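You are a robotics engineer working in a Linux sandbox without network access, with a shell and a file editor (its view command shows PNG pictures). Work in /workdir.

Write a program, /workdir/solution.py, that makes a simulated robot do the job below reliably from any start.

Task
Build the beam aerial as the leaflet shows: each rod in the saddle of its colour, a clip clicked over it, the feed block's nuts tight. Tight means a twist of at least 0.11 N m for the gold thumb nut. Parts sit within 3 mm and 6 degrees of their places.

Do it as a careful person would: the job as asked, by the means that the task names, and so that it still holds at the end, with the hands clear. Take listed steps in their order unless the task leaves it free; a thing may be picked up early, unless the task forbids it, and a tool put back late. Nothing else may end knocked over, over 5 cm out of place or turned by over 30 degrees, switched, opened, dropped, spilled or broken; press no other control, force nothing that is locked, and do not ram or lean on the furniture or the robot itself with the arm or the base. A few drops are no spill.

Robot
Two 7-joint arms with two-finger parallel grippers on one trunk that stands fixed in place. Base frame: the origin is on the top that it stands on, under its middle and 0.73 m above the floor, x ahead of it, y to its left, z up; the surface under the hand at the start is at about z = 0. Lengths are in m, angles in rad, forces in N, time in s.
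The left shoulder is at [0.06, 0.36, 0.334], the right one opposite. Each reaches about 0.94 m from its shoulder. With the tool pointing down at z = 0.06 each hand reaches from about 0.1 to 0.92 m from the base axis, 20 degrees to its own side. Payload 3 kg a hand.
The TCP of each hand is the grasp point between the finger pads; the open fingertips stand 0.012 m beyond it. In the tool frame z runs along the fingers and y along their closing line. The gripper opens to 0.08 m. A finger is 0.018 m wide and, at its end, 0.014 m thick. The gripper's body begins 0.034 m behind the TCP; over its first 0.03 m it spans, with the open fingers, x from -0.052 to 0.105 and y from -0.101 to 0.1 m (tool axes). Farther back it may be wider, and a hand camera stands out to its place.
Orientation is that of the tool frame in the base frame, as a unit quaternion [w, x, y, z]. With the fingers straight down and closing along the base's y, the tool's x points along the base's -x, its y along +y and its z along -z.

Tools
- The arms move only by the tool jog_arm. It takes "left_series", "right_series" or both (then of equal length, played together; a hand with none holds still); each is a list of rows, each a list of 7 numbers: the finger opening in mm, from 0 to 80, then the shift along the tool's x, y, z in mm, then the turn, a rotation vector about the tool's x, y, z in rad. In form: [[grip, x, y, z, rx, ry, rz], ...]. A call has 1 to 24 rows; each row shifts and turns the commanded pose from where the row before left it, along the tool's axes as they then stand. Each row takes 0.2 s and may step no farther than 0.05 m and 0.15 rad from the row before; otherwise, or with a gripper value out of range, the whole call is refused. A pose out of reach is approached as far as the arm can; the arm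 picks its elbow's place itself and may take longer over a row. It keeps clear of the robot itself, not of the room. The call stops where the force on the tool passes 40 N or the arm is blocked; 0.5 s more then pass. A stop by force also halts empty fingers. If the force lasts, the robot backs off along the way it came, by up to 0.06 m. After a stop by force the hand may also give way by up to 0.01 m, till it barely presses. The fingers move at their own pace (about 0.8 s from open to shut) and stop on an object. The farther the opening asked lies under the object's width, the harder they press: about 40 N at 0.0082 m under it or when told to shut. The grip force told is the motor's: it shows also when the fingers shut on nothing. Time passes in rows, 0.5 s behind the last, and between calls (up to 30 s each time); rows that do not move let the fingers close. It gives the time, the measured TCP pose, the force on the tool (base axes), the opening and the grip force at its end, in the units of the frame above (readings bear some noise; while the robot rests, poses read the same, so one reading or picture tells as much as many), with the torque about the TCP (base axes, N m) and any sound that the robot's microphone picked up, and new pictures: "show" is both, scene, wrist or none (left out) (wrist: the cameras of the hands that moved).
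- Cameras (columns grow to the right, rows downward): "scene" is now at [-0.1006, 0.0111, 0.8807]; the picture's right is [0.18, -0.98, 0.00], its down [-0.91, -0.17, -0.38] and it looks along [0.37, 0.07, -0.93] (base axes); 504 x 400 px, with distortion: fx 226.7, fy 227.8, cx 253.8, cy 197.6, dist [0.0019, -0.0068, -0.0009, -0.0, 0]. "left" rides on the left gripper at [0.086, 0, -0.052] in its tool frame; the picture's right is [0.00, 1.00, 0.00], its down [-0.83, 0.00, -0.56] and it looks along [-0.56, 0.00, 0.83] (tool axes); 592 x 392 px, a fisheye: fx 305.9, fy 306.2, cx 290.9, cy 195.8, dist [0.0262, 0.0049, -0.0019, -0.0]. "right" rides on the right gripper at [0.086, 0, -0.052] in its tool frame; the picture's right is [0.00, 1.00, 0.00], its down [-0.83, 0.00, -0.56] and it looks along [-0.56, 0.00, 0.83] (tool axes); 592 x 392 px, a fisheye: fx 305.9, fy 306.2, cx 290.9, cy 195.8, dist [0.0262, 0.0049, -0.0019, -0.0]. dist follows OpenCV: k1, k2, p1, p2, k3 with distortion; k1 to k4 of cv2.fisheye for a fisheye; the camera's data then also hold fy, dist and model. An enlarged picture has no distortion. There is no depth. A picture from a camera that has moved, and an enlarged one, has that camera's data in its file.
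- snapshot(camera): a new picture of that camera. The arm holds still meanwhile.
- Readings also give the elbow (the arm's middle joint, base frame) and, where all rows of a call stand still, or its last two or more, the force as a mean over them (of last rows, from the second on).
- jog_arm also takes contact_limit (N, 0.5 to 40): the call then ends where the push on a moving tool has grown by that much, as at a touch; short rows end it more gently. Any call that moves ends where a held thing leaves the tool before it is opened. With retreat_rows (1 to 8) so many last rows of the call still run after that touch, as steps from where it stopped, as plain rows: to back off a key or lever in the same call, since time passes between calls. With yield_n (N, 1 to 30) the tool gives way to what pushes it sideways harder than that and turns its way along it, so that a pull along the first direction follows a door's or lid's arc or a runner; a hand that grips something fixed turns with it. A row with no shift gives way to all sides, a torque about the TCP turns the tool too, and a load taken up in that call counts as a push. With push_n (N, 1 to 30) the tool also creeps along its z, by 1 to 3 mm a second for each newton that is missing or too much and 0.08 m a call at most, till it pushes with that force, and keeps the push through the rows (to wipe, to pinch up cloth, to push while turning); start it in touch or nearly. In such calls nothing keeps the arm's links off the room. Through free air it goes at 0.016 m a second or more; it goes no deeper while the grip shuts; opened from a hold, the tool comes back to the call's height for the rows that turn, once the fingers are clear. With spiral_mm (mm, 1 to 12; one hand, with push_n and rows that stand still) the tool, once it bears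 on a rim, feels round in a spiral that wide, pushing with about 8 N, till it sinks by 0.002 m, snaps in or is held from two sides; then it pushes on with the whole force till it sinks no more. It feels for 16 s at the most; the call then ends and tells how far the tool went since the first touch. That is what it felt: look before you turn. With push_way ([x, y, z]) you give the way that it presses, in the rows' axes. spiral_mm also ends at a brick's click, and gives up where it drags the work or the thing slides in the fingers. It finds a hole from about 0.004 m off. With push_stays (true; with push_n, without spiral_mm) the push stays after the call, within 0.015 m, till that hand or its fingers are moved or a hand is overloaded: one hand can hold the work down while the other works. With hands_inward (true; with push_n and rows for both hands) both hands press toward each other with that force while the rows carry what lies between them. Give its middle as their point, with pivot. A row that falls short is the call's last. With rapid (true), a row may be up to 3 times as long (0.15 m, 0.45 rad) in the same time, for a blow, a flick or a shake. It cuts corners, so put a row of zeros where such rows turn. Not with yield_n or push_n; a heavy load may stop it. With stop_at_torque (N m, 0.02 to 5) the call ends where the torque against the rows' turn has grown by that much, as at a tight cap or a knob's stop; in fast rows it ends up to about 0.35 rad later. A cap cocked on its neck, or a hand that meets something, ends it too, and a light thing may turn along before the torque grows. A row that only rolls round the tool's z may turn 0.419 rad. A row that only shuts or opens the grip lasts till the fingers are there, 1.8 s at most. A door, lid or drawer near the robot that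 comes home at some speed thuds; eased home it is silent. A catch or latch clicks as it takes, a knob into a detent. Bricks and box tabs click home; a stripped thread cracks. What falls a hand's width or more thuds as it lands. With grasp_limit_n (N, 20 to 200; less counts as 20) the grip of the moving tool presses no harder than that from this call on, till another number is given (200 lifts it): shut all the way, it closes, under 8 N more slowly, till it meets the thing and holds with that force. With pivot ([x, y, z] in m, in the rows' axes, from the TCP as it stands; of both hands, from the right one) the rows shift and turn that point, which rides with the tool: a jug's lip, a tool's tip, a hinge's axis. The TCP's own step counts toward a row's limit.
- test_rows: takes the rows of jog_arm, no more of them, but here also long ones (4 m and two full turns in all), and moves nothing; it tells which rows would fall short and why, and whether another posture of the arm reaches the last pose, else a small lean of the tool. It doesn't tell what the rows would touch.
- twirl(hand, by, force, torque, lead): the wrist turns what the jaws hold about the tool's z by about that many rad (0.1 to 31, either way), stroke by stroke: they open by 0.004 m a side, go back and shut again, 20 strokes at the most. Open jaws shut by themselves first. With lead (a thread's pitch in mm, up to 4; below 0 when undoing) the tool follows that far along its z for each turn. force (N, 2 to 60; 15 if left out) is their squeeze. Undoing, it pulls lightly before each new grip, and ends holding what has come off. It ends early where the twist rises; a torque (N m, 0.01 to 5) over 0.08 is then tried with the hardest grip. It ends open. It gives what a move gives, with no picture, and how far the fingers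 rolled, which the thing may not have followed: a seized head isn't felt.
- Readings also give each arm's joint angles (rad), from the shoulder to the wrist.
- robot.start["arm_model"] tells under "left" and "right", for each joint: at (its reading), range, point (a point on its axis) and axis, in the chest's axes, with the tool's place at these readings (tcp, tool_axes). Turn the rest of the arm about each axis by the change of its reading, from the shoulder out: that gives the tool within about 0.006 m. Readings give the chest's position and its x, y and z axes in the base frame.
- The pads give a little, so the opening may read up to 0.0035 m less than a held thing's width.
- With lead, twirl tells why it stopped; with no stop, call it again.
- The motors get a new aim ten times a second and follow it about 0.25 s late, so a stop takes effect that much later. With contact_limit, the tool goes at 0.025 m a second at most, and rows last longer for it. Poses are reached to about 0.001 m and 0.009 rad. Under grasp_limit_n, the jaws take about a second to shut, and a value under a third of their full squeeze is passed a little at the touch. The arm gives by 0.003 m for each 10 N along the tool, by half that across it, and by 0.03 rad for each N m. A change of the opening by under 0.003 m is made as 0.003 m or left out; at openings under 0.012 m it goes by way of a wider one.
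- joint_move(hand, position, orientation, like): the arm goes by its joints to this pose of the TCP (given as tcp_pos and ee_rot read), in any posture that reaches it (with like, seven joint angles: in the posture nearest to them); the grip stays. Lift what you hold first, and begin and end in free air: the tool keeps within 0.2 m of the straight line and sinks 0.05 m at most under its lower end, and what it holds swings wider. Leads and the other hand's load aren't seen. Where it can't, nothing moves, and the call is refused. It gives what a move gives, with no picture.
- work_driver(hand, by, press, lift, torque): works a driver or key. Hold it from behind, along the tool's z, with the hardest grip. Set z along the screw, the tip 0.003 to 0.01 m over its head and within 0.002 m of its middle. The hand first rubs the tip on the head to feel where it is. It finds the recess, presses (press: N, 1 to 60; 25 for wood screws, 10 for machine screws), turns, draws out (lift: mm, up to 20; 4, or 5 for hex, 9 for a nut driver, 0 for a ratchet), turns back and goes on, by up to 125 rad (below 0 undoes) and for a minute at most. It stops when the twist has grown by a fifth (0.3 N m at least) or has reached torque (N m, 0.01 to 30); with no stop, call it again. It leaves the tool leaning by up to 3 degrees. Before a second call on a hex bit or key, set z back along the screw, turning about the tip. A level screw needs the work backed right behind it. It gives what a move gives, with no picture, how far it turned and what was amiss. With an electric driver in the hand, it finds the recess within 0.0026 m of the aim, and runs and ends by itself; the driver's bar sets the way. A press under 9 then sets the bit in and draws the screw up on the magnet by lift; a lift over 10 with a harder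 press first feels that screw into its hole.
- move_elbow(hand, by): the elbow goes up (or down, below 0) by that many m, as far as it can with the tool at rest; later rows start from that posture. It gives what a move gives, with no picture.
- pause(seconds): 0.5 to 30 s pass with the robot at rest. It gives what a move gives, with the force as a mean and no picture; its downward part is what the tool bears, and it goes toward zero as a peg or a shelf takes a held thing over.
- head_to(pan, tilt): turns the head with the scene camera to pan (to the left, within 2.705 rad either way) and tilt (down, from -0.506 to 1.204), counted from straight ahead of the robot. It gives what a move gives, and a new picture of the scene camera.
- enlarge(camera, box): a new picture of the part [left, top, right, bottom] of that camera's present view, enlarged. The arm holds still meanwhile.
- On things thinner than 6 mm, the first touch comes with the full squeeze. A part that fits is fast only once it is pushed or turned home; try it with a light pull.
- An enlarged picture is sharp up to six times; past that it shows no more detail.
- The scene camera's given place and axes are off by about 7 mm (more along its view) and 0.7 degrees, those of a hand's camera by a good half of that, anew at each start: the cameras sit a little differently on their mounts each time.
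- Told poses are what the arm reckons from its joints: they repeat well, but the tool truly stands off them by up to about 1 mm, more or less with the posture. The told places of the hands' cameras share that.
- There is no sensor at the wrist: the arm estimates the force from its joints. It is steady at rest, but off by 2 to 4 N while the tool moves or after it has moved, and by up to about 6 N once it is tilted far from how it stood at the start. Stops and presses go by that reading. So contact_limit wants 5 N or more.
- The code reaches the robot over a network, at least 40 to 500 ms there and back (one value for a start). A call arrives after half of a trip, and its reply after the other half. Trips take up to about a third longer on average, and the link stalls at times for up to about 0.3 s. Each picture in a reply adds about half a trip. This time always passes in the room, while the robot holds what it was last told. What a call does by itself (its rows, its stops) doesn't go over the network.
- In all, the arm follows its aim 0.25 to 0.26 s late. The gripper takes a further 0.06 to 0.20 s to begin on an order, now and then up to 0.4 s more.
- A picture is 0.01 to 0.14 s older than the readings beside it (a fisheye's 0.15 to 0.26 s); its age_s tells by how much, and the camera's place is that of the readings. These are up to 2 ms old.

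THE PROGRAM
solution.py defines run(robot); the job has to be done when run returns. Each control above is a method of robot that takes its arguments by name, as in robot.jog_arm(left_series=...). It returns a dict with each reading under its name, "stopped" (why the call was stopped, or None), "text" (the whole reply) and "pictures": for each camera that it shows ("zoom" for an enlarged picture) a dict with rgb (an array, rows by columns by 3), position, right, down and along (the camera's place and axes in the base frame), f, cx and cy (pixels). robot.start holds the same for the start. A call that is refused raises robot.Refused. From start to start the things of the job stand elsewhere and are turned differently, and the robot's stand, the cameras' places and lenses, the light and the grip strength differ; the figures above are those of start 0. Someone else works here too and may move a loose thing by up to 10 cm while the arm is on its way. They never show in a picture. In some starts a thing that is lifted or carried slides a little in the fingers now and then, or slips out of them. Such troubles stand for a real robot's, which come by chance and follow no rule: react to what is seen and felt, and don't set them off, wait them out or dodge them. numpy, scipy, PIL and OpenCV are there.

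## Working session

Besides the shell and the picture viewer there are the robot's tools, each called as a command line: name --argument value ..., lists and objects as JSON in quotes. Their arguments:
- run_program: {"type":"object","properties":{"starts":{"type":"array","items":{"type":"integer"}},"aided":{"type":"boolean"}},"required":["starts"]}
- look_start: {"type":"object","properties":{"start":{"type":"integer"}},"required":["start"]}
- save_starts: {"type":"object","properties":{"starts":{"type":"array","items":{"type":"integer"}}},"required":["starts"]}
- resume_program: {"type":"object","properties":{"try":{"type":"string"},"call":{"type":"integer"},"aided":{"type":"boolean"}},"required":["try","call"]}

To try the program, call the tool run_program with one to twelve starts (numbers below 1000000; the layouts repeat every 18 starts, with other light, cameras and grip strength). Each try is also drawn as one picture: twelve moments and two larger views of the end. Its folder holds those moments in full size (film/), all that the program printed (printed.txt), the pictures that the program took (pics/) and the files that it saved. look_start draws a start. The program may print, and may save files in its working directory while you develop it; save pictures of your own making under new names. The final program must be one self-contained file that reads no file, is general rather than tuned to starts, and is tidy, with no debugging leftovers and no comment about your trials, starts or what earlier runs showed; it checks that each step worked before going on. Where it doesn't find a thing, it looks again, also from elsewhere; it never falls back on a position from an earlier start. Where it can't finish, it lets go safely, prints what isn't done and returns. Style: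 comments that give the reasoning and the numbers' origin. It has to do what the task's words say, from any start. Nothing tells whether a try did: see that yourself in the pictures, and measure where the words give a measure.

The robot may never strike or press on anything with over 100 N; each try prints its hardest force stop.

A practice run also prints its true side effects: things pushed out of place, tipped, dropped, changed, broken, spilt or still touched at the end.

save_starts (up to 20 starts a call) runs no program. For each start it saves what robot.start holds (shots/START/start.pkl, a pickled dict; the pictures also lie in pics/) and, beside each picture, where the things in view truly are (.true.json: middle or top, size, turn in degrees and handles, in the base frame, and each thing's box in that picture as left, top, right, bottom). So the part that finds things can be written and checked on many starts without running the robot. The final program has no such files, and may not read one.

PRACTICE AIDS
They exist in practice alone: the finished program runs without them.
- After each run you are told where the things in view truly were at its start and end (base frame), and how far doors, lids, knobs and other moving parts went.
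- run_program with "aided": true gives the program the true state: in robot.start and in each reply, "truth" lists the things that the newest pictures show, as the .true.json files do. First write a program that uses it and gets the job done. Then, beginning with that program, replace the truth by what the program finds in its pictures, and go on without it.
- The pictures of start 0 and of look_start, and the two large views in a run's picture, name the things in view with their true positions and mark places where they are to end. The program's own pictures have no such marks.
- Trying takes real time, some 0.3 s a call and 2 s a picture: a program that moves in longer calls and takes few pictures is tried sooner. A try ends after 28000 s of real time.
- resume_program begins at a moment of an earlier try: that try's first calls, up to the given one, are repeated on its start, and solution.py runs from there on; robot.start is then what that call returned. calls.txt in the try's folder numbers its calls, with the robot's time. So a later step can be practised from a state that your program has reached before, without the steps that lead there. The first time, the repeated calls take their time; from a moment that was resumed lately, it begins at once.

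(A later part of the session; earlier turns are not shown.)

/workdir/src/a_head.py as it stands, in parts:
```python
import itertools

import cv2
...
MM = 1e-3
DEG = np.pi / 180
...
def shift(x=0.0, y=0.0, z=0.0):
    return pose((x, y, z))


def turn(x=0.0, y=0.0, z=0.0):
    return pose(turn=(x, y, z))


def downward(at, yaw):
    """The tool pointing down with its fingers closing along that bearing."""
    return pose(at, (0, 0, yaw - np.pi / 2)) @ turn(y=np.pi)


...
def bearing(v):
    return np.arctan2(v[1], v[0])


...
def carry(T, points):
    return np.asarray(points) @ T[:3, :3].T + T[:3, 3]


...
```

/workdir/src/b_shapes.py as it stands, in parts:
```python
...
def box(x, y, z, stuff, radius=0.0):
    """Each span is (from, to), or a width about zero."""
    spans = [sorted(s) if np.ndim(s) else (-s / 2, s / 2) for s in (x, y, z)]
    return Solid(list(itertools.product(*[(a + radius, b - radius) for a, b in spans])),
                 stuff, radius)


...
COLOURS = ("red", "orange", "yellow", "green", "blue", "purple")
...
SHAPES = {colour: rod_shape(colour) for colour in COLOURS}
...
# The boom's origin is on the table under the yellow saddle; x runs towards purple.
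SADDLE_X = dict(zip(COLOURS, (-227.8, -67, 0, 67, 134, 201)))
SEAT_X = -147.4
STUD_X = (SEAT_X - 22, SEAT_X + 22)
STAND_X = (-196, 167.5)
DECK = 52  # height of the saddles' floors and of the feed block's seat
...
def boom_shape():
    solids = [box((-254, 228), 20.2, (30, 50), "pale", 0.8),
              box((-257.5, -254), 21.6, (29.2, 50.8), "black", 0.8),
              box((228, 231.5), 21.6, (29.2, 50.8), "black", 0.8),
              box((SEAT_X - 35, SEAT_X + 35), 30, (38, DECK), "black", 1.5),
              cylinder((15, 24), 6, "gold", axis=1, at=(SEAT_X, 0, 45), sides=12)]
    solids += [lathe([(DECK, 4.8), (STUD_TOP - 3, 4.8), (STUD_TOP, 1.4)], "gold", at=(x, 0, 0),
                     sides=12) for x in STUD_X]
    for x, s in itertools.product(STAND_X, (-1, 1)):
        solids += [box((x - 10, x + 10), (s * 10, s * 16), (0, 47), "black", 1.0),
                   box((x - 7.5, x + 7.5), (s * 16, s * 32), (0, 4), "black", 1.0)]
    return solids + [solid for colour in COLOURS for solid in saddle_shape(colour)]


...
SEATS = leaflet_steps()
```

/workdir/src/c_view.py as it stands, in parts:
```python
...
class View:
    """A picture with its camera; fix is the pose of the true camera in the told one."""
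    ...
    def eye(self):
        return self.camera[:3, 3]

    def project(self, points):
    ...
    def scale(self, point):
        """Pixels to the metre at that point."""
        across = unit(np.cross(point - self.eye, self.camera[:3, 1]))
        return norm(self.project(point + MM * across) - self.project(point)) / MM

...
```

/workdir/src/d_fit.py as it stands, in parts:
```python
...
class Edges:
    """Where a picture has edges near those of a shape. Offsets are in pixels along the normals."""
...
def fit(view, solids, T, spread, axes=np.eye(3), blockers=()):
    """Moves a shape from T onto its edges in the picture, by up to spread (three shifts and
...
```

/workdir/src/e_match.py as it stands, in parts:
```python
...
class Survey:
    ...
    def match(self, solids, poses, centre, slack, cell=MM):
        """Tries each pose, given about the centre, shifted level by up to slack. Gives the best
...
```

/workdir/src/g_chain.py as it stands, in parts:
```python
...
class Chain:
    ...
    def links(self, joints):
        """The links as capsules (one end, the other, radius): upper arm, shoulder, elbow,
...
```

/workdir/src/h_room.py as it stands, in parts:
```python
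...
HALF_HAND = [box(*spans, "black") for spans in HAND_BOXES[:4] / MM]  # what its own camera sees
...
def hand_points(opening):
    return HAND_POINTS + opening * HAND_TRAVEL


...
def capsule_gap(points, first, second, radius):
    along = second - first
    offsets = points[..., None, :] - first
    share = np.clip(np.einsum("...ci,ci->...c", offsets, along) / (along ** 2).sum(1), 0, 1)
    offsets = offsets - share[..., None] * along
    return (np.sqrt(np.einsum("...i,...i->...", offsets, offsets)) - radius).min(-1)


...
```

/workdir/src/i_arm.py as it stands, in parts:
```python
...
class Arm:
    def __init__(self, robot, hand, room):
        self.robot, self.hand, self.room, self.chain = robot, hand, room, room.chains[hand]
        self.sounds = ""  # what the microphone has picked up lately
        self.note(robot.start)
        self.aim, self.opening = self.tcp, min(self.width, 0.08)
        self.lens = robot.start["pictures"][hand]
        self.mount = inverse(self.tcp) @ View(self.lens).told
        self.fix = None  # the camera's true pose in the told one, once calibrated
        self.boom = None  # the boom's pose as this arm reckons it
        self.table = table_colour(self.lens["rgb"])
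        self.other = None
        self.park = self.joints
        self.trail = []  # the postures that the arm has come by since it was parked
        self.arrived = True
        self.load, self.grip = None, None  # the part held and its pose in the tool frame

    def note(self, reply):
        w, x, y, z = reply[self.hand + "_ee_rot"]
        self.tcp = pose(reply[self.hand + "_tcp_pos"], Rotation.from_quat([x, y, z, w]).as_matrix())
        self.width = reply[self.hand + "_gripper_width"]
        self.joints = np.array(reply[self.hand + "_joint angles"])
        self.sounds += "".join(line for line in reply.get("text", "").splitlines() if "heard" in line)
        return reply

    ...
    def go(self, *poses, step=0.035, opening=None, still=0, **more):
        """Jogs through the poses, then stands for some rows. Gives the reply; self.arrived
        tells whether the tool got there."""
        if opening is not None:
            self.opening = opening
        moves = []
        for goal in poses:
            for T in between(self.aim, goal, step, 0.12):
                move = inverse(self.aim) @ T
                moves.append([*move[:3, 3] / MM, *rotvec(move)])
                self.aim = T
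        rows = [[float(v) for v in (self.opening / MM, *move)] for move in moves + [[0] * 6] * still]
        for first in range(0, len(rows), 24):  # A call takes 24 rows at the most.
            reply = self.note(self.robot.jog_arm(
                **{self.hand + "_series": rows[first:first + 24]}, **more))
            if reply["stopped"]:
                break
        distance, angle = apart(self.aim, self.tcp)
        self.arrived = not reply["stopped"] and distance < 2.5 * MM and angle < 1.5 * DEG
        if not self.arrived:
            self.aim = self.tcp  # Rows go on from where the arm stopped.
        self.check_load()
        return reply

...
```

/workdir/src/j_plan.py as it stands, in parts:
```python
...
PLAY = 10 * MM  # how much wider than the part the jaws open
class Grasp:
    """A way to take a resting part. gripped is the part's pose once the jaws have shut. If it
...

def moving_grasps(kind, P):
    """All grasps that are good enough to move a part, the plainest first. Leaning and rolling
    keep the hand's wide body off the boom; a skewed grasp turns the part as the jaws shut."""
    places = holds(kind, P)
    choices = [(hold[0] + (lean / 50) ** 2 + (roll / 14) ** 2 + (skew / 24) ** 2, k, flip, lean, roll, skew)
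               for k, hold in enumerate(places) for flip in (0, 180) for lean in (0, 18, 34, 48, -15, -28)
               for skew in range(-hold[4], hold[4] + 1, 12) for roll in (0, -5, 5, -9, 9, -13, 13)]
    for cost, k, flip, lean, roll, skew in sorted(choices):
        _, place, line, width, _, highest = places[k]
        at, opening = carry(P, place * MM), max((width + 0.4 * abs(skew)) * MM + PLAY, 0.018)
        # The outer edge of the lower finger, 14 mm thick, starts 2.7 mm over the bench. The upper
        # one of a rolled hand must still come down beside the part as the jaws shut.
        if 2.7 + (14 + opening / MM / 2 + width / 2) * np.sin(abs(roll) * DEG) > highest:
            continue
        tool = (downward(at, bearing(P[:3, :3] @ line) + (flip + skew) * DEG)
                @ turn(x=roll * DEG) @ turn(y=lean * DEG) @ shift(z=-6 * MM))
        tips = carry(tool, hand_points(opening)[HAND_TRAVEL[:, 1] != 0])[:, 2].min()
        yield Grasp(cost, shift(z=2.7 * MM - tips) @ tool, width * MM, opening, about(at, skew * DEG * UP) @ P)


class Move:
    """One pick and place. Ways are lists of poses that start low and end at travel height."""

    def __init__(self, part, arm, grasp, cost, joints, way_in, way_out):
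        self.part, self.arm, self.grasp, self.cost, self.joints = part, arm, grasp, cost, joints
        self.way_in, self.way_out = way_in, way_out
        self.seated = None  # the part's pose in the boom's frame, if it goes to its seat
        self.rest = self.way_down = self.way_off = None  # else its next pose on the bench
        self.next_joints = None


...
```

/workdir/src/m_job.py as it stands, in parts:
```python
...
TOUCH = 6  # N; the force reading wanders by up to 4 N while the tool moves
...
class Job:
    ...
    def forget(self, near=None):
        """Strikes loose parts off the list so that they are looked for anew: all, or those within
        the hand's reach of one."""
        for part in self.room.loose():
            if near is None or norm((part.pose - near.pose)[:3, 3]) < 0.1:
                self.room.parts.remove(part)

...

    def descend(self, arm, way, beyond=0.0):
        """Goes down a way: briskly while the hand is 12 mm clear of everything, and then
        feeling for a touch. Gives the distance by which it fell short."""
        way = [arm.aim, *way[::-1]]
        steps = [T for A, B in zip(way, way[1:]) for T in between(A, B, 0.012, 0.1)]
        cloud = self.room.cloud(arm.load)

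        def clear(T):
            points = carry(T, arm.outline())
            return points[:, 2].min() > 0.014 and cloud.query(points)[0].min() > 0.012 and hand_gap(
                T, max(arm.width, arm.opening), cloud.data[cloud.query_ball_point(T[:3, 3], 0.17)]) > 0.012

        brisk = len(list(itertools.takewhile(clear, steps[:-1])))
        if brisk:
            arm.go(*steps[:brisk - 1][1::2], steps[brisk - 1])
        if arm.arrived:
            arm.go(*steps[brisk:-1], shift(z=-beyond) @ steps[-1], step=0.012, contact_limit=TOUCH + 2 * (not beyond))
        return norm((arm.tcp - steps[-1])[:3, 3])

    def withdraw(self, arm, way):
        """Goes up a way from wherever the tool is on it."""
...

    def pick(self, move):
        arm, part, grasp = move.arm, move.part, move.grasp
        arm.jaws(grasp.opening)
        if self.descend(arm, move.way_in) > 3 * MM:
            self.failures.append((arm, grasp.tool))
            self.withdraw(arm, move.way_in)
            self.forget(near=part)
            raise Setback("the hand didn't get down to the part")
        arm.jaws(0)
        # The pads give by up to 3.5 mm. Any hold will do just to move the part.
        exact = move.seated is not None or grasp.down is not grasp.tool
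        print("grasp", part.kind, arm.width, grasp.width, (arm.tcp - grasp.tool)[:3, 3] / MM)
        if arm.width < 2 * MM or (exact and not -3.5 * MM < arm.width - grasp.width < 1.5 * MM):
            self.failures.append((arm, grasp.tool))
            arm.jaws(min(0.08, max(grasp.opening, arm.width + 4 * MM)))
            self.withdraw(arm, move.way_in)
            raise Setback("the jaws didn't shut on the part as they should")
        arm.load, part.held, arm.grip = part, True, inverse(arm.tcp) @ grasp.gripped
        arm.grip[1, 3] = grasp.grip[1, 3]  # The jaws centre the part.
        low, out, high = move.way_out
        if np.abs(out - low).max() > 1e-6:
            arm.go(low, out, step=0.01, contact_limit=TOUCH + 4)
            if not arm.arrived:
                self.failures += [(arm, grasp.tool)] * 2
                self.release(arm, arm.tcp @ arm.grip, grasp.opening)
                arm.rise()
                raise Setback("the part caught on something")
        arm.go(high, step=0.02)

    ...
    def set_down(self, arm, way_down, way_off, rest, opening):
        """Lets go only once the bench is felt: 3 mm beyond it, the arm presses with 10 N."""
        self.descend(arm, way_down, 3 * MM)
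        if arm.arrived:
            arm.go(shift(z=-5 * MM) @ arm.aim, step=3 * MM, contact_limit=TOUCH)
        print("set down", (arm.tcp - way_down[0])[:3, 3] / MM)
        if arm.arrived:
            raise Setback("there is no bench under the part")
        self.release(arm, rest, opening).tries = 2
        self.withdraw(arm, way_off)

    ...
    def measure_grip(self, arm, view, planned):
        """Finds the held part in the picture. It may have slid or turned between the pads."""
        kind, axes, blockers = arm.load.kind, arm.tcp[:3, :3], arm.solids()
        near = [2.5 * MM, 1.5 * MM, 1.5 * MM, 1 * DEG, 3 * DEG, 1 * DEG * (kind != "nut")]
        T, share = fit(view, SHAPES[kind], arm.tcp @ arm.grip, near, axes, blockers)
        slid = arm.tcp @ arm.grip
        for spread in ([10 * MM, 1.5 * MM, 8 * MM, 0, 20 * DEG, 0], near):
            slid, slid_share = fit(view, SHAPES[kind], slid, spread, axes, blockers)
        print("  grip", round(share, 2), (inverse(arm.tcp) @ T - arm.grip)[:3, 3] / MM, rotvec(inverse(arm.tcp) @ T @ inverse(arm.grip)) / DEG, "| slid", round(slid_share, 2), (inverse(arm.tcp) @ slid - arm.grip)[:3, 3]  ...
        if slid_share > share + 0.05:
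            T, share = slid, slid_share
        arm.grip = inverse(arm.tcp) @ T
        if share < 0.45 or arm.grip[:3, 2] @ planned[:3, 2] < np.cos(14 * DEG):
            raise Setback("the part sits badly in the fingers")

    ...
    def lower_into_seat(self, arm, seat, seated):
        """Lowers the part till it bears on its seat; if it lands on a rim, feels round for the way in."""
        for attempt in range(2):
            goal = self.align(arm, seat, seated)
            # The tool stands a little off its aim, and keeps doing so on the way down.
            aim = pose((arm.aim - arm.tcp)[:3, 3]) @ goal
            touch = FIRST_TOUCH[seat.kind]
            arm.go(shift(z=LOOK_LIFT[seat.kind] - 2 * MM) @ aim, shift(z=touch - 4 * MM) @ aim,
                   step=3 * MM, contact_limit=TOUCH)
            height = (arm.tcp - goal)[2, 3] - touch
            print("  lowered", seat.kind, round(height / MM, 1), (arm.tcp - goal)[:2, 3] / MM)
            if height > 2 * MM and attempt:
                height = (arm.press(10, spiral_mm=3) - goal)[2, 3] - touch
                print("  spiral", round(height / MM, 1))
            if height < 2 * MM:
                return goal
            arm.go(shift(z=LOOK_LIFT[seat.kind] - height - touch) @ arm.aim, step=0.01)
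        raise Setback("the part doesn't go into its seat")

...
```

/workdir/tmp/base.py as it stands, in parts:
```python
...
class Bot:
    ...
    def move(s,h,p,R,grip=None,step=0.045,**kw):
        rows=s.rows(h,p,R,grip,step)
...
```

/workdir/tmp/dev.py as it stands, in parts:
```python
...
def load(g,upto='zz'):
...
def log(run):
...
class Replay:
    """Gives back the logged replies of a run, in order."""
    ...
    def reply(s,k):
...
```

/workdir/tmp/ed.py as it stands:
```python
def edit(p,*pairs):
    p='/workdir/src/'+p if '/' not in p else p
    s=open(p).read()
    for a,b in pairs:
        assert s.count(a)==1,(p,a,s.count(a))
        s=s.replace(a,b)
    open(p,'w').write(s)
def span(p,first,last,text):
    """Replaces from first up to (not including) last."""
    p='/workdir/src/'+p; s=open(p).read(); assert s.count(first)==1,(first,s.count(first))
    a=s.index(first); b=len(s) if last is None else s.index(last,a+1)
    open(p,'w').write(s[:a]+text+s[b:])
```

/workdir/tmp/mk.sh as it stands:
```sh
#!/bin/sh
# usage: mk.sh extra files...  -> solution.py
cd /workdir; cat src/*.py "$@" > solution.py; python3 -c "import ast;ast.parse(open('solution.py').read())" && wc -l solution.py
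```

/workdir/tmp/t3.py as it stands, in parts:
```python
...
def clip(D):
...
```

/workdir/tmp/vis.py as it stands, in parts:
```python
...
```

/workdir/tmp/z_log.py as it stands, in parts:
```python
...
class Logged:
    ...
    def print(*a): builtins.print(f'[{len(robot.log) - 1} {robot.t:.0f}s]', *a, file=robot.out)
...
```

```bash
cd /workdir/tmp; export OMP_NUM_THREADS=1 OPENBLAS_NUM_THREADS=1; cat > t31.py <<'E'
from vis import *
import collections
D=pickle.load(open('inplace.pkl','rb'))
def hand(tcp,w):
    halves=[tcp,tcp@turn(z=np.pi)]
    return [(HALF_HAND[:3],T@shift(y=w/2)) for T in halves]+[(HALF_HAND[3:],T) for T in halves]
acc=collections.defaultdict(list)
def residuals(view,kind,T,blockers,tag):
    solids=SHAPES[kind]
    for i,s in enumerate(solids):
        others=[([o for o in solids if o is not s],T)] if len(solids)>1 else []
        e=Edges(view,[s],T,np.eye(3),np.array([.7*MM]*3+[0]*3)+1e-6,blockers+others,most=2000)
        if len(e.points)<12: continue
        places,worth=e.match(np.zeros(len(e.points)),3*e.fine)
        # sensitivities to moving each face of the bounding box
        lo,hi=s.corners.min(0),s.corners.max(0); u=(e.points-lo)/(hi-lo); u=u.clip(0,1)
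        J=np.column_stack([((view.project(carry(T,e.points+MM*w[:,None]*np.eye(3)[a]))-e.pixels)*e.normals).sum(1) for a in range(3) for w in(1-u[:,a],u[:,a])])
        sc=view.scale(carry(T,s.middle))*MM
        acc[tag,i].append((J/sc,places/sc,worth))
for run,k,name,pic,fix,boom0,tcp,w,built in D:
    view=View(pic,fix); seat=next(s for s in SEATS if s.name==name)
    parts=[(SHAPES[s.kind],boom0@s.pose) for s in SEATS if s.name in built]
    H=hand(tcp,w)
    B,sh=fit(view,SHAPES['boom'],boom0,[2.5*MM,2.5*MM,.8*MM,0,0,.5*DEG],blockers=parts+H+[(SHAPES[seat.kind],boom0@seat.pose)])
    T,s2=fit(view,SHAPES[seat.kind],B@seat.pose,[1.5*MM,1.5*MM,0,0,0,2*DEG],blockers=parts+H+[(SHAPES['boom'],B)])
    residuals(view,seat.kind,T,parts+H+[(SHAPES['boom'],B)],'rod' if seat.kind in COLOURS else seat.kind)
    residuals(view,'boom',B,parts+H+[(SHAPES[seat.kind],T)],'boom')
nb=len(SHAPES['boom'])-6*9
A=collections.defaultdict(list)
for (tag,i),v in acc.items(): A[(tag,i) if tag!='boom' or i<nb else ('saddle',(i-nb)%9)]+=v
for key in sorted(A):
    J,r,w=(np.concatenate(c) for c in zip(*A[key])); w=w*(w>0.3)
    H=(J.T*w)@J; x=np.linalg.solve(H+10*np.eye(6),(J.T*w)@r)
    s=SHAPES[{'rod':'red','saddle':'boom'}.get(key[0],key[0])][key[1]+(nb if key[0]=='saddle' else 0)]
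    box_=np.column_stack([s.corners.min(0)-s.radius,s.corners.max(0)+s.radius]).ravel()/MM
    print(key,s.stuff,int(w.sum()),round((w>0).mean(),2),' '.join(f'{b:.1f}({d:+.1f})' if h>30 else f'{b:.1f}' for b,d,h in zip(box_,x,np.diag(H))))
E
python3 t31.py
```

```text
('block', 0) black 752 0.99 -34.0(-0.2) 34.0(+0.2) -14.0(+0.1) 14.0(-0.1) -7.0 7.0(-0.1)
('block', 1) orange 315 0.98 -3.0(+0.1) 3.0(-0.1) -82.0 -14.0 -3.0(-0.0) 3.0(+0.1)
('block', 3) orange 311 0.97 -3.0(+0.2) 3.0(-0.1) 14.0 82.0 -3.0(-0.0) 3.0(+0.1)
('boom', 0) pale 6483 0.92 -254.0(-0.0) 228.0(-0.0) -10.1(-0.1) 10.1(+0.1) 30.0(+0.5) 50.0(-0.3)
('boom', 1) black 183 0.5 -257.5(+0.4) -254.0(+0.3) -10.8 10.8 29.2 50.8(-0.2)
('boom', 2) black 448 0.98 228.0(-0.1) 231.5(+0.3) -10.8(+0.0) 10.8 29.2 50.8
('boom', 3) black 958 0.84 -182.4(-0.0) -112.4(-0.0) -15.0(-0.0) 15.0(-0.0) 38.0(+0.1) 52.0(-0.0)
('boom', 4) gold 97 0.76 -150.4(-0.0) -144.4 15.0 24.0 42.0 48.0
('boom', 5) gold 148 0.94 -171.8 -167.0 -2.4(-0.1) 2.4(+0.1) 52.0 77.5
('boom', 6) gold 168 0.94 -127.8 -123.0 -2.4(-0.1) 2.4(+0.1) 52.0 77.5
('boom', 7) black 502 0.67 -206.0(+0.0) -186.0(-0.1) -16.0(+0.1) -10.0(-0.0) 0.0 47.0(-0.0)
('boom', 8) black 244 0.87 -203.5(-0.2) -188.5(-0.1) -32.0(+0.2) -16.0(-0.1) 0.0 4.0
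('boom', 9) black 466 0.65 -206.0(+0.1) -186.0(-0.1) 10.0(+0.0) 16.0(-0.1) 0.0 47.0(-0.2)
('boom', 10) black 69 0.62 -203.5 -188.5 16.0 32.0 0.0 4.0
('boom', 11) black 735 0.71 157.5(+0.1) 177.5(+0.0) -16.0(+0.3) -10.0(-0.0) 0.0 47.0(-0.1)
('boom', 12) black 254 0.95 160.0(+0.1) 175.0(+0.2) -32.0(-0.1) -16.0(-0.1) 0.0 4.0
('boom', 13) black 491 0.71 157.5(+0.1) 177.5(+0.0) 10.0(+0.1) 16.0(-0.2) 0.0 47.0(-0.3)
('boom', 14) black 101 0.78 160.0(+0.0) 175.0 16.0 32.0 0.0 4.0
('clip', 0) pale 1972 0.83 -13.5(-0.1) 13.5(+0.0) -8.0(+0.0) 8.0(-0.0) 6.1(+0.0) 10.3(-0.0)
('clip', 1) pale 1041 0.94 -13.6(-0.2) -10.4(+0.0) -8.0(+0.2) 8.0 -10.3 6.1(-0.0)
('clip', 2) pale 981 0.92 10.4(+0.0) 13.6(+0.1) -8.0(+0.1) 8.0 -10.3 6.1(+0.0)
('nut', 0) gold 675 0.99 -8.8(-0.0) 8.8(+0.1) -8.8(+0.1) 8.8(-0.2) -3.5(+0.1) 6.5(-0.1)
('nut', 2) hole 138 1.0 -2.7 2.7 -2.7 2.7 -6.5 6.5(+0.0)
('rod', 0) red 1845 0.99 -7.0(-0.1) 7.0(+0.1) -11.0(-0.1) 11.0(+0.0) -7.0 7.0(-0.1)
('rod', 1) pale 1520 0.95 -3.0(+0.1) 3.0(-0.1) -73.0 -11.0 -3.0 3.0
('rod', 3) pale 1853 0.96 -3.0(-0.0) 3.0(+0.0) 11.0 73.0 -3.0 3.0
('saddle', 0) red 4837 0.95 -243.8(+0.0) -211.8(+0.0) -14.5(+0.0) 14.5(-0.2) 38.0(-0.4) 52.0(-0.0)
('saddle', 1) red 2895 0.78 -237.8(-0.1) -236.5(-0.1) -14.1(+0.0) 14.1(+0.0) 52.0(+0.1) 58.0(-0.0)
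('saddle', 2) red 770 0.71 -235.2(-0.1) -220.4(+0.1) -14.1(-0.0) -12.7(+0.0) 52.0(+0.1) 58.0(+0.3)
('saddle', 3) red 870 0.77 -242.8(-0.1) -237.8(-0.1) -13.1(-0.0) -10.0(+0.1) 52.0(-0.1) 58.0(+0.1)
('saddle', 4) red 653 0.78 -242.8(-0.1) -237.8(-0.1) 10.0(-0.1) 13.1(+0.0) 52.0(+0.1) 58.0(+0.1)
('saddle', 5) red 2922 0.79 -219.1(+0.0) -217.8(+0.1) -14.1(+0.0) 14.1(+0.0) 52.0(+0.2) 58.0(-0.0)
('saddle', 6) red 581 0.7 -235.2(-0.1) -220.4(+0.1) 12.7(-0.1) 14.1(+0.1) 52.0(+0.1) 58.0(+0.1)
('saddle', 7) red 841 0.78 -217.8(+0.1) -212.8(+0.1) -13.1(-0.0) -10.0(+0.1) 52.0(-0.0) 58.0(+0.1)
('saddle', 8) red 671 0.75 -217.8(+0.1) -212.8(+0.1) 10.0(-0.1) 13.1(+0.1) 52.0(+0.1) 58.0(+0.1)
```

```bash
cd /workdir/tmp; export OMP_NUM_THREADS=1 OPENBLAS_NUM_THREADS=1; cat > t32.py <<'E'
from vis import *
rows=[]
for run in sorted(glob.glob('/workdir/runs/019_*'))+['/workdir/runs/017_start2']:
    run=run.split('/')[-1]; L=log(run); R=Replay(run); job=Job(R)
    for k,(n,kw,r) in enumerate(L):
        if n!='jog_arm' or isinstance(r,str): continue
        for a in job.arms: a.note(r)
        a=job.arms['right_series' in kw]; foot=a.other.chain.shoulder*[1,1,0]
        f,s,rad=a.chain.links(a.joints)
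        P=carry(a.tcp,hand_points(a.width)); tr=job.room.trunk
        g=[capsule_gap(P,*[c[i:i+1] for c in tr]) for i in range(len(tr[0]))]; i=int(np.argmin([x.min() for x in g])); j=g[i].argmin()
        bad="robot's body" in r['text']
        if g[i].min()<0.04 or bad: rows.append((round(g[i].min()*1e3),bad,run[2:],k,a.hand[0],i,(hand_points(a.width)[j]/MM).round(),P[j].round(3),'tcp',a.tcp[:3,3].round(3),'tilt',a.tcp[2,:3].round(2)))
rows.sort(key=lambda r:r[0]); last=None
for r in rows:
    key=(r[0]//2,r[1],r[2],r[5])
    if key!=last: print(*r)
    last=key
E
python3 t32.py | head -40
```

```text
25 False 9_start9 476 r 1 [ 20. 103. -34.] [0.088 0.022 0.071] tcp [0.189 0.049 0.037] tilt [-0. -0. -1.]
26 False 9_start4 172 r 3 [ -30. -105. -125.] [0.129 0.286 0.145] tcp [0.178 0.188 0.02 ] tilt [ 0.  0. -1.]
26 False 9_start9 477 r 1 [ 20. 103. -49.] [0.088 0.023 0.064] tcp [0.19  0.05  0.015] tilt [-0. -0. -1.]
27 False 9_start3 438 l 0 [ -30. -105.  -80.] [ 0.059 -0.054  0.05 ] tcp [ 0.184 -0.097  0.021] tilt [ 0.76 -0.   -0.65]
27 False 9_start4 171 r 3 [ -30. -105. -125.] [0.13  0.286 0.169] tcp [0.178 0.188 0.044] tilt [ 0.  0. -1.]
27 False 9_start5 55 l 5 [  30. -105. -125.] [ 0.143 -0.301  0.224] tcp [ 0.272 -0.255  0.13 ] tilt [-0.5   0.   -0.87]
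27 False 9_start6 328 l 1 [-52.  15. -44.] [0.088 0.026 0.077] tcp [0.127 0.023 0.02 ] tilt [-0.26  0.09 -0.96]
27 False 9_start9 435 r 1 [-20. 103. -34.] [0.094 0.009 0.072] tcp [0.195 0.039 0.038] tilt [-0.  0. -1.]
27 False 7_start2 319 r 1 [ -30. -105. -110.] [0.091 0.019 0.068] tcp [0.162 0.148 0.02 ] tilt [ 0.76  0.   -0.64]
28 False 9_start4 174 r 3 [ -30. -105. -125.] [0.13  0.285 0.259] tcp [0.179 0.187 0.134] tilt [ 0.  0. -1.]
28 False 9_start5 56 l 5 [  30. -105. -125.] [ 0.142 -0.299  0.132] tcp [ 0.272 -0.253  0.039] tilt [-0.5   0.   -0.87]
28 False 9_start8 425 l 6 [ -20. -103.  -34.] [-0.024 -0.241  0.068] tcp [ 0.073 -0.22   0.02 ] tilt [-0.47 -0.08 -0.88]
28 False 7_start2 163 l 5 [ 30. 105. -95.] [ 0.124 -0.279  0.229] tcp [ 0.192 -0.199  0.129] tilt [ 0.31 -0.   -0.95]
29 False 9_start3 110 l 5 [ 20. 103. -34.] [ 0.126 -0.28   0.056] tcp [ 0.228 -0.298  0.017] tilt [ 0.31  0.   -0.95]
29 False 9_start3 437 l 1 [ -30. -105.  -80.] [ 0.06  -0.053  0.072] tcp [ 0.184 -0.097  0.043] tilt [ 0.76 -0.   -0.65]
29 False 9_start4 170 r 3 [ -30. -105. -125.] [0.132 0.284 0.252] tcp [0.179 0.186 0.128] tilt [ 0.  0. -1.]
29 False 9_start5 408 l 1 [  20. -103.  -34.] [ 0.058 -0.053  0.067] tcp [ 0.12  -0.131  0.02 ] tilt [ 0.31 -0.09 -0.95]
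29 True 9_start8 474 l 5 [-52. -15. -44.] [ 0.129 -0.282  0.086] tcp [ 0.151 -0.262  0.023] tilt [-0.47 -0.   -0.88]
29 False 9_start8 488 l 5 [-52. -15. -44.] [ 0.126 -0.279  0.082] tcp [ 0.151 -0.265  0.019] tilt [-0.47  0.   -0.88]
29 True 7_start2 75 l 5 [-52.  -0. -44.] [ 0.116 -0.272  0.089] tcp [ 0.137 -0.256  0.027] tilt [-0.46  0.14 -0.88]
30 True 9_start6 469 r 3 [-52. -15. -44.] [0.129 0.281 0.083] tcp [0.143 0.242 0.027] tilt [-0.26  0.   -0.97]
30 True 9_start8 407 l 5 [-52. -15. -44.] [ 0.133 -0.284  0.091] tcp [ 0.15  -0.26   0.027] tilt [-0.47  0.   -0.88]
30 True 7_start2 81 l 5 [-52.  -0. -44.] [ 0.115 -0.271  0.088] tcp [ 0.136 -0.255  0.025] tilt [-0.47  0.14 -0.87]
30 False 7_start2 134 l 5 [-52. -15. -44.] [ 0.131 -0.283  0.091] tcp [ 0.138 -0.259  0.026] tilt [-0.45 -0.27 -0.85]
30 False 7_start2 318 r 1 [ -30. -105.  -95.] [0.088 0.031 0.081] tcp [0.162 0.149 0.043] tilt [ 0.76 -0.   -0.64]
31 False 9_start3 246 l 5 [  45.  -90. -150.] [ 0.125 -0.275  0.187] tcp [ 0.167 -0.183  0.037] tilt [-0.  0. -1.]
31 False 9_start5 406 l 5 [ -45.   90. -150.] [ 0.121 -0.273  0.253] tcp [ 0.117 -0.138  0.132] tilt [ 0.31 -0.08 -0.95]
32 False 9_start3 247 l 5 [  30. -105. -125.] [ 0.14  -0.289  0.14 ] tcp [ 0.167 -0.183  0.015] tilt [-0. -0. -1.]
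32 False 9_start5 455 r 1 [-52.  15. -61.] [0.092 0.03  0.075] tcp [0.138 0.059 0.014] tilt [ 0. -0. -1.]
32 False 9_start8 456 l 1 [109.  13. -48.] [ 0.055 -0.058  0.068] tcp [ 0.134 -0.134  0.02 ] tilt [ 0.  0. -1.]
33 False 9_start5 58 l 5 [  30. -105. -125.] [ 0.154 -0.305  0.111] tcp [ 0.283 -0.259  0.018] tilt [-0.5   0.   -0.87]
34 False 9_start5 57 l 5 [  30. -105. -125.] [ 0.154 -0.305  0.111] tcp [ 0.283 -0.259  0.017] tilt [-0.5   0.   -0.87]
34 False 9_start5 428 l 1 [ -30.  105. -125.] [ 0.096 -0.025  0.08 ] tcp [ 0.163 -0.165  0.022] tilt [ 0.77  0.   -0.64]
34 False 9_start6 467 r 3 [-52. -15. -44.] [0.132 0.278 0.185] tcp [0.146 0.239 0.129] tilt [-0.26  0.   -0.97]
34 False 9_start8 406 l 5 [-52. -15. -44.] [ 0.133 -0.278  0.103] tcp [ 0.15  -0.254  0.04 ] tilt [-0.47  0.   -0.88]
34 False 7_start2 171 l 1 [ -45.  -90. -108.] [ 0.067 -0.042  0.106] tcp [ 0.128 -0.144  0.017] tilt [ 0.31  0.   -0.95]
35 False 9_start3 108 l 5 [ 20. 103. -34.] [ 0.128 -0.274  0.168] tcp [ 0.23  -0.292  0.129] tilt [ 0.31  0.   -0.95]
35 False 9_start5 454 r 1 [-52.  15. -44.] [0.092 0.029 0.091] tcp [0.138 0.058 0.048] tilt [ 0. -0. -1.]
35 False 9_start8 405 l 5 [-52. -15. -44.] [ 0.133 -0.278  0.193] tcp [ 0.15  -0.254  0.13 ] tilt [-0.47  0.   -0.88]
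36 False 9_start3 109 l 5 [ 20. 103. -34.] [ 0.128 -0.272  0.079] tcp [ 0.23  -0.29   0.041] tilt [ 0.31  0.   -0.95]
```

```bash
cd /workdir/tmp; export OMP_NUM_THREADS=1 OPENBLAS_NUM_THREADS=1; python3 - <<'E'
from ed import *
edit('b_shapes.py',('(-227.8, -67,','(-227, -67,'),('SEAT_X = -147.4','SEAT_X = -147'),('STAND_X = (-196, 167.5)','STAND_X = (-195.3, 167.6)'),
 ('box((-254, 228), 20.2, (30, 50)','box((-253, 228), 20.3, (30.2, 49.9)'),('box((-257.5, -254)','box((-256.5, -253)'),('box((228, 231.5)','box((228, 231.7)'))
edit('i_arm.py',('        self.arrived = True\n','        self.arrived, self.stopped = True, None  # how the last move ended\n'),
 ('''        self.arrived = not reply["stopped"] and distance''','''        self.stopped = reply["stopped"]
        self.arrived = not self.stopped and distance'''))
edit('m_job.py',('def descend(self, arm, way, beyond=0.0):','def descend(self, arm, way):'),
 ('arm.go(*steps[brisk:-1], shift(z=-beyond) @ steps[-1], step=0.012, contact_limit=TOUCH + 2 * (not beyond))','arm.go(*steps[brisk:], step=0.012, contact_limit=TOUCH + 2)'),
 ('''            self.failures.append((arm, grasp.tool))
            self.withdraw(arm, move.way_in)
            self.forget(near=part)
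''','''            # A touch means that things lie otherwise than thought; without one, it is the arm
            # that can't get there.
            self.failures += [(arm, grasp.tool)] * (1 if arm.stopped else 2)
            if arm.stopped:
                self.forget(near=part)
            self.withdraw(arm, move.way_in)
'''),
 ('''        """Lets go only once the bench is felt: 3 mm beyond it, the arm presses with 10 N."""
        self.descend(arm, way_down, 3 * MM)
        if arm.arrived:
            arm.go(shift(z=-5 * MM) @ arm.aim, step=3 * MM, contact_limit=TOUCH)
''','''        """Lets go only once the bench is felt. The last of the way is slow, or it would knock."""
        self.descend(arm, [shift(z=3 * MM) @ way_down[0], *way_down[1:]])
        if arm.arrived:
            arm.go(shift(z=-12 * MM) @ arm.aim, step=2 * MM, contact_limit=TOUCH)
'''),
 ('for attempt in range(2):','for attempt in range(3):'),
 ('near = [2.5 * MM, 1.5 * MM, 1.5 * MM, 1 * DEG, 3 * DEG,','near = [2.5 * MM, 1.5 * MM, 0.8 * MM, 1 * DEG, 3 * DEG,'))
edit('j_plan.py',('''def moving_grasps(kind, P):
    """All grasps that are good enough to move a part, the plainest first. Leaning and rolling
    keep the hand's wide body off the boom; a skewed grasp turns the part as the jaws shut."""
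''','''def side_grasps(kind, P):
    """Grasps at the holds, the plainest first. Leaning and rolling keep the hand's wide body off
    the boom; a skewed grasp turns the part as the jaws shut."""
'''),('''class Move:
''','''def end_grasps(kind, P):
    """A rod close alongside the boom leaves the hand no room across it. It is taken by the ends
    of its hub, with the fingertips 1.2 mm off the shaft; leaning, they cover 5 mm of a corner."""
    for lean, flip in itertools.product((34, 45, -28), (0, 180)) if kind in COLOURS else ():
        tool = downward(P[:3, 3], bearing(P[:3, 1]) + flip * DEG) @ turn(y=lean * DEG)
        yield Grasp(2.0, tool @ shift(z=-16.2 * MM), 22 * MM, 22 * MM + PLAY, P)


def moving_grasps(kind, P):
    """All grasps that are good enough to move a part, the plainest first."""
    return heapq.merge(side_grasps(kind, P), end_grasps(kind, P), key=lambda grasp: grasp.cost)


class Move:
'''))
edit('a_head.py',('import itertools\n','import heapq\nimport itertools\n'))
E
cd ..; (python3 tmp/plan_test.py 17 7 0 & python3 tmp/plan_test.py 13 6 12; wait)
```

```text
13 {'moves': 30, 'vias': 15, 'fail': 2, 'travel': 234, 'cpu': 68} purR>0.1 cliR>0.3 cliR>0.6/r5/s25 cliL>0.8 nutR>0.7/l-15 oraL>0.6/l-15 NOROUTE bluR>1.4/l18 bluR+0.8/l14 purR+1.0/l14 cliL>1.2/l34/k12/s25 TRACE cliL>1.7/r5
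17 {'moves': 29, 'vias': 17, 'fail': 1, 'travel': 230, 'cpu': 75} redR>2.2/l34 cliR>0.4/k12 oraR>0.6/r9 TRACE yelR+2.3/l14 bluR+0.7/l-14 purR>1.0/l-28/r-5/k12 purR+0.3/l-14 cliL>1.2/l-15/k12 cliL>0.5/l-15/k12 cliL>1.7/l18/r-5 cliR>2.6/l34/r5 cliR+0.7/l14
7 {'moves': 30, 'vias': 6, 'fail': 0, 'travel': 238, 'cpu': 80} purR>0.6/l18/k12 cliR>0.6/r9 cliR>0.3/l-15/r-5 cliR>0.8 bloL+0.8/s25 yelR+0.1/s25 greR>2.4/l-28 bluR>1.5/l34/r-5 cliL>0.6 cliR>0.2 cliL>0.7/r5
6 {'moves': 33, 'vias': 36, 'fail': 1, 'travel': 285, 'cpu': 117} cliL>0.7 bloR>3.3/l18/r-5/k24/s120 nutR>0.1 yelL>1.1 greL>0.4 greL+0.3/l14 bluL>0.8/l18/s50 purR>1.2/l18/k12 purR+0.9/l14 cliL+0.4/l-14 cliL>0.5/l-15/r-5 TRACE cliL>0.5/l-15/r5 cliR>1.1 cliR>0.2/r-5 cliR+0.4/l-14 cliR>0.9/l-15/k12 cliR+1.4/l14
12 {'moves': 29, 'vias': 25, 'fail': 1, 'travel': 267, 'cpu': 50} yelL>0.8/r-9 purL>1.0/l-15/s25 cliL>0.9/l-15/r5 cliL>0.1 cliL>0.8/l18/k12 TRACE oraR>1.9/l-15/k12 greL+0.7/l14 bluL+0.6/l-14 cliL+1.0/l-14 cliL>0.6/r5 cliL>0.2
0 {'moves': 29, 'vias': 23, 'fail': 1, 'travel': 240, 'cpu': 85} purR>2.5/l-28 cliR>3.4/l46/r13/s25 nutR>0.3/l-15 redR+0.7/l14 oraL>0.9/k12 yelL>1.0/l-15/k12 cliL+0.8/l14 TRACE cliR>0.9/l-15/r-5 cliR>0.2/r-5 cliR>0.1
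```

```bash
cd /workdir; tmp/mk.sh tmp/z_log.py
```

```text
2411 solution.py
```

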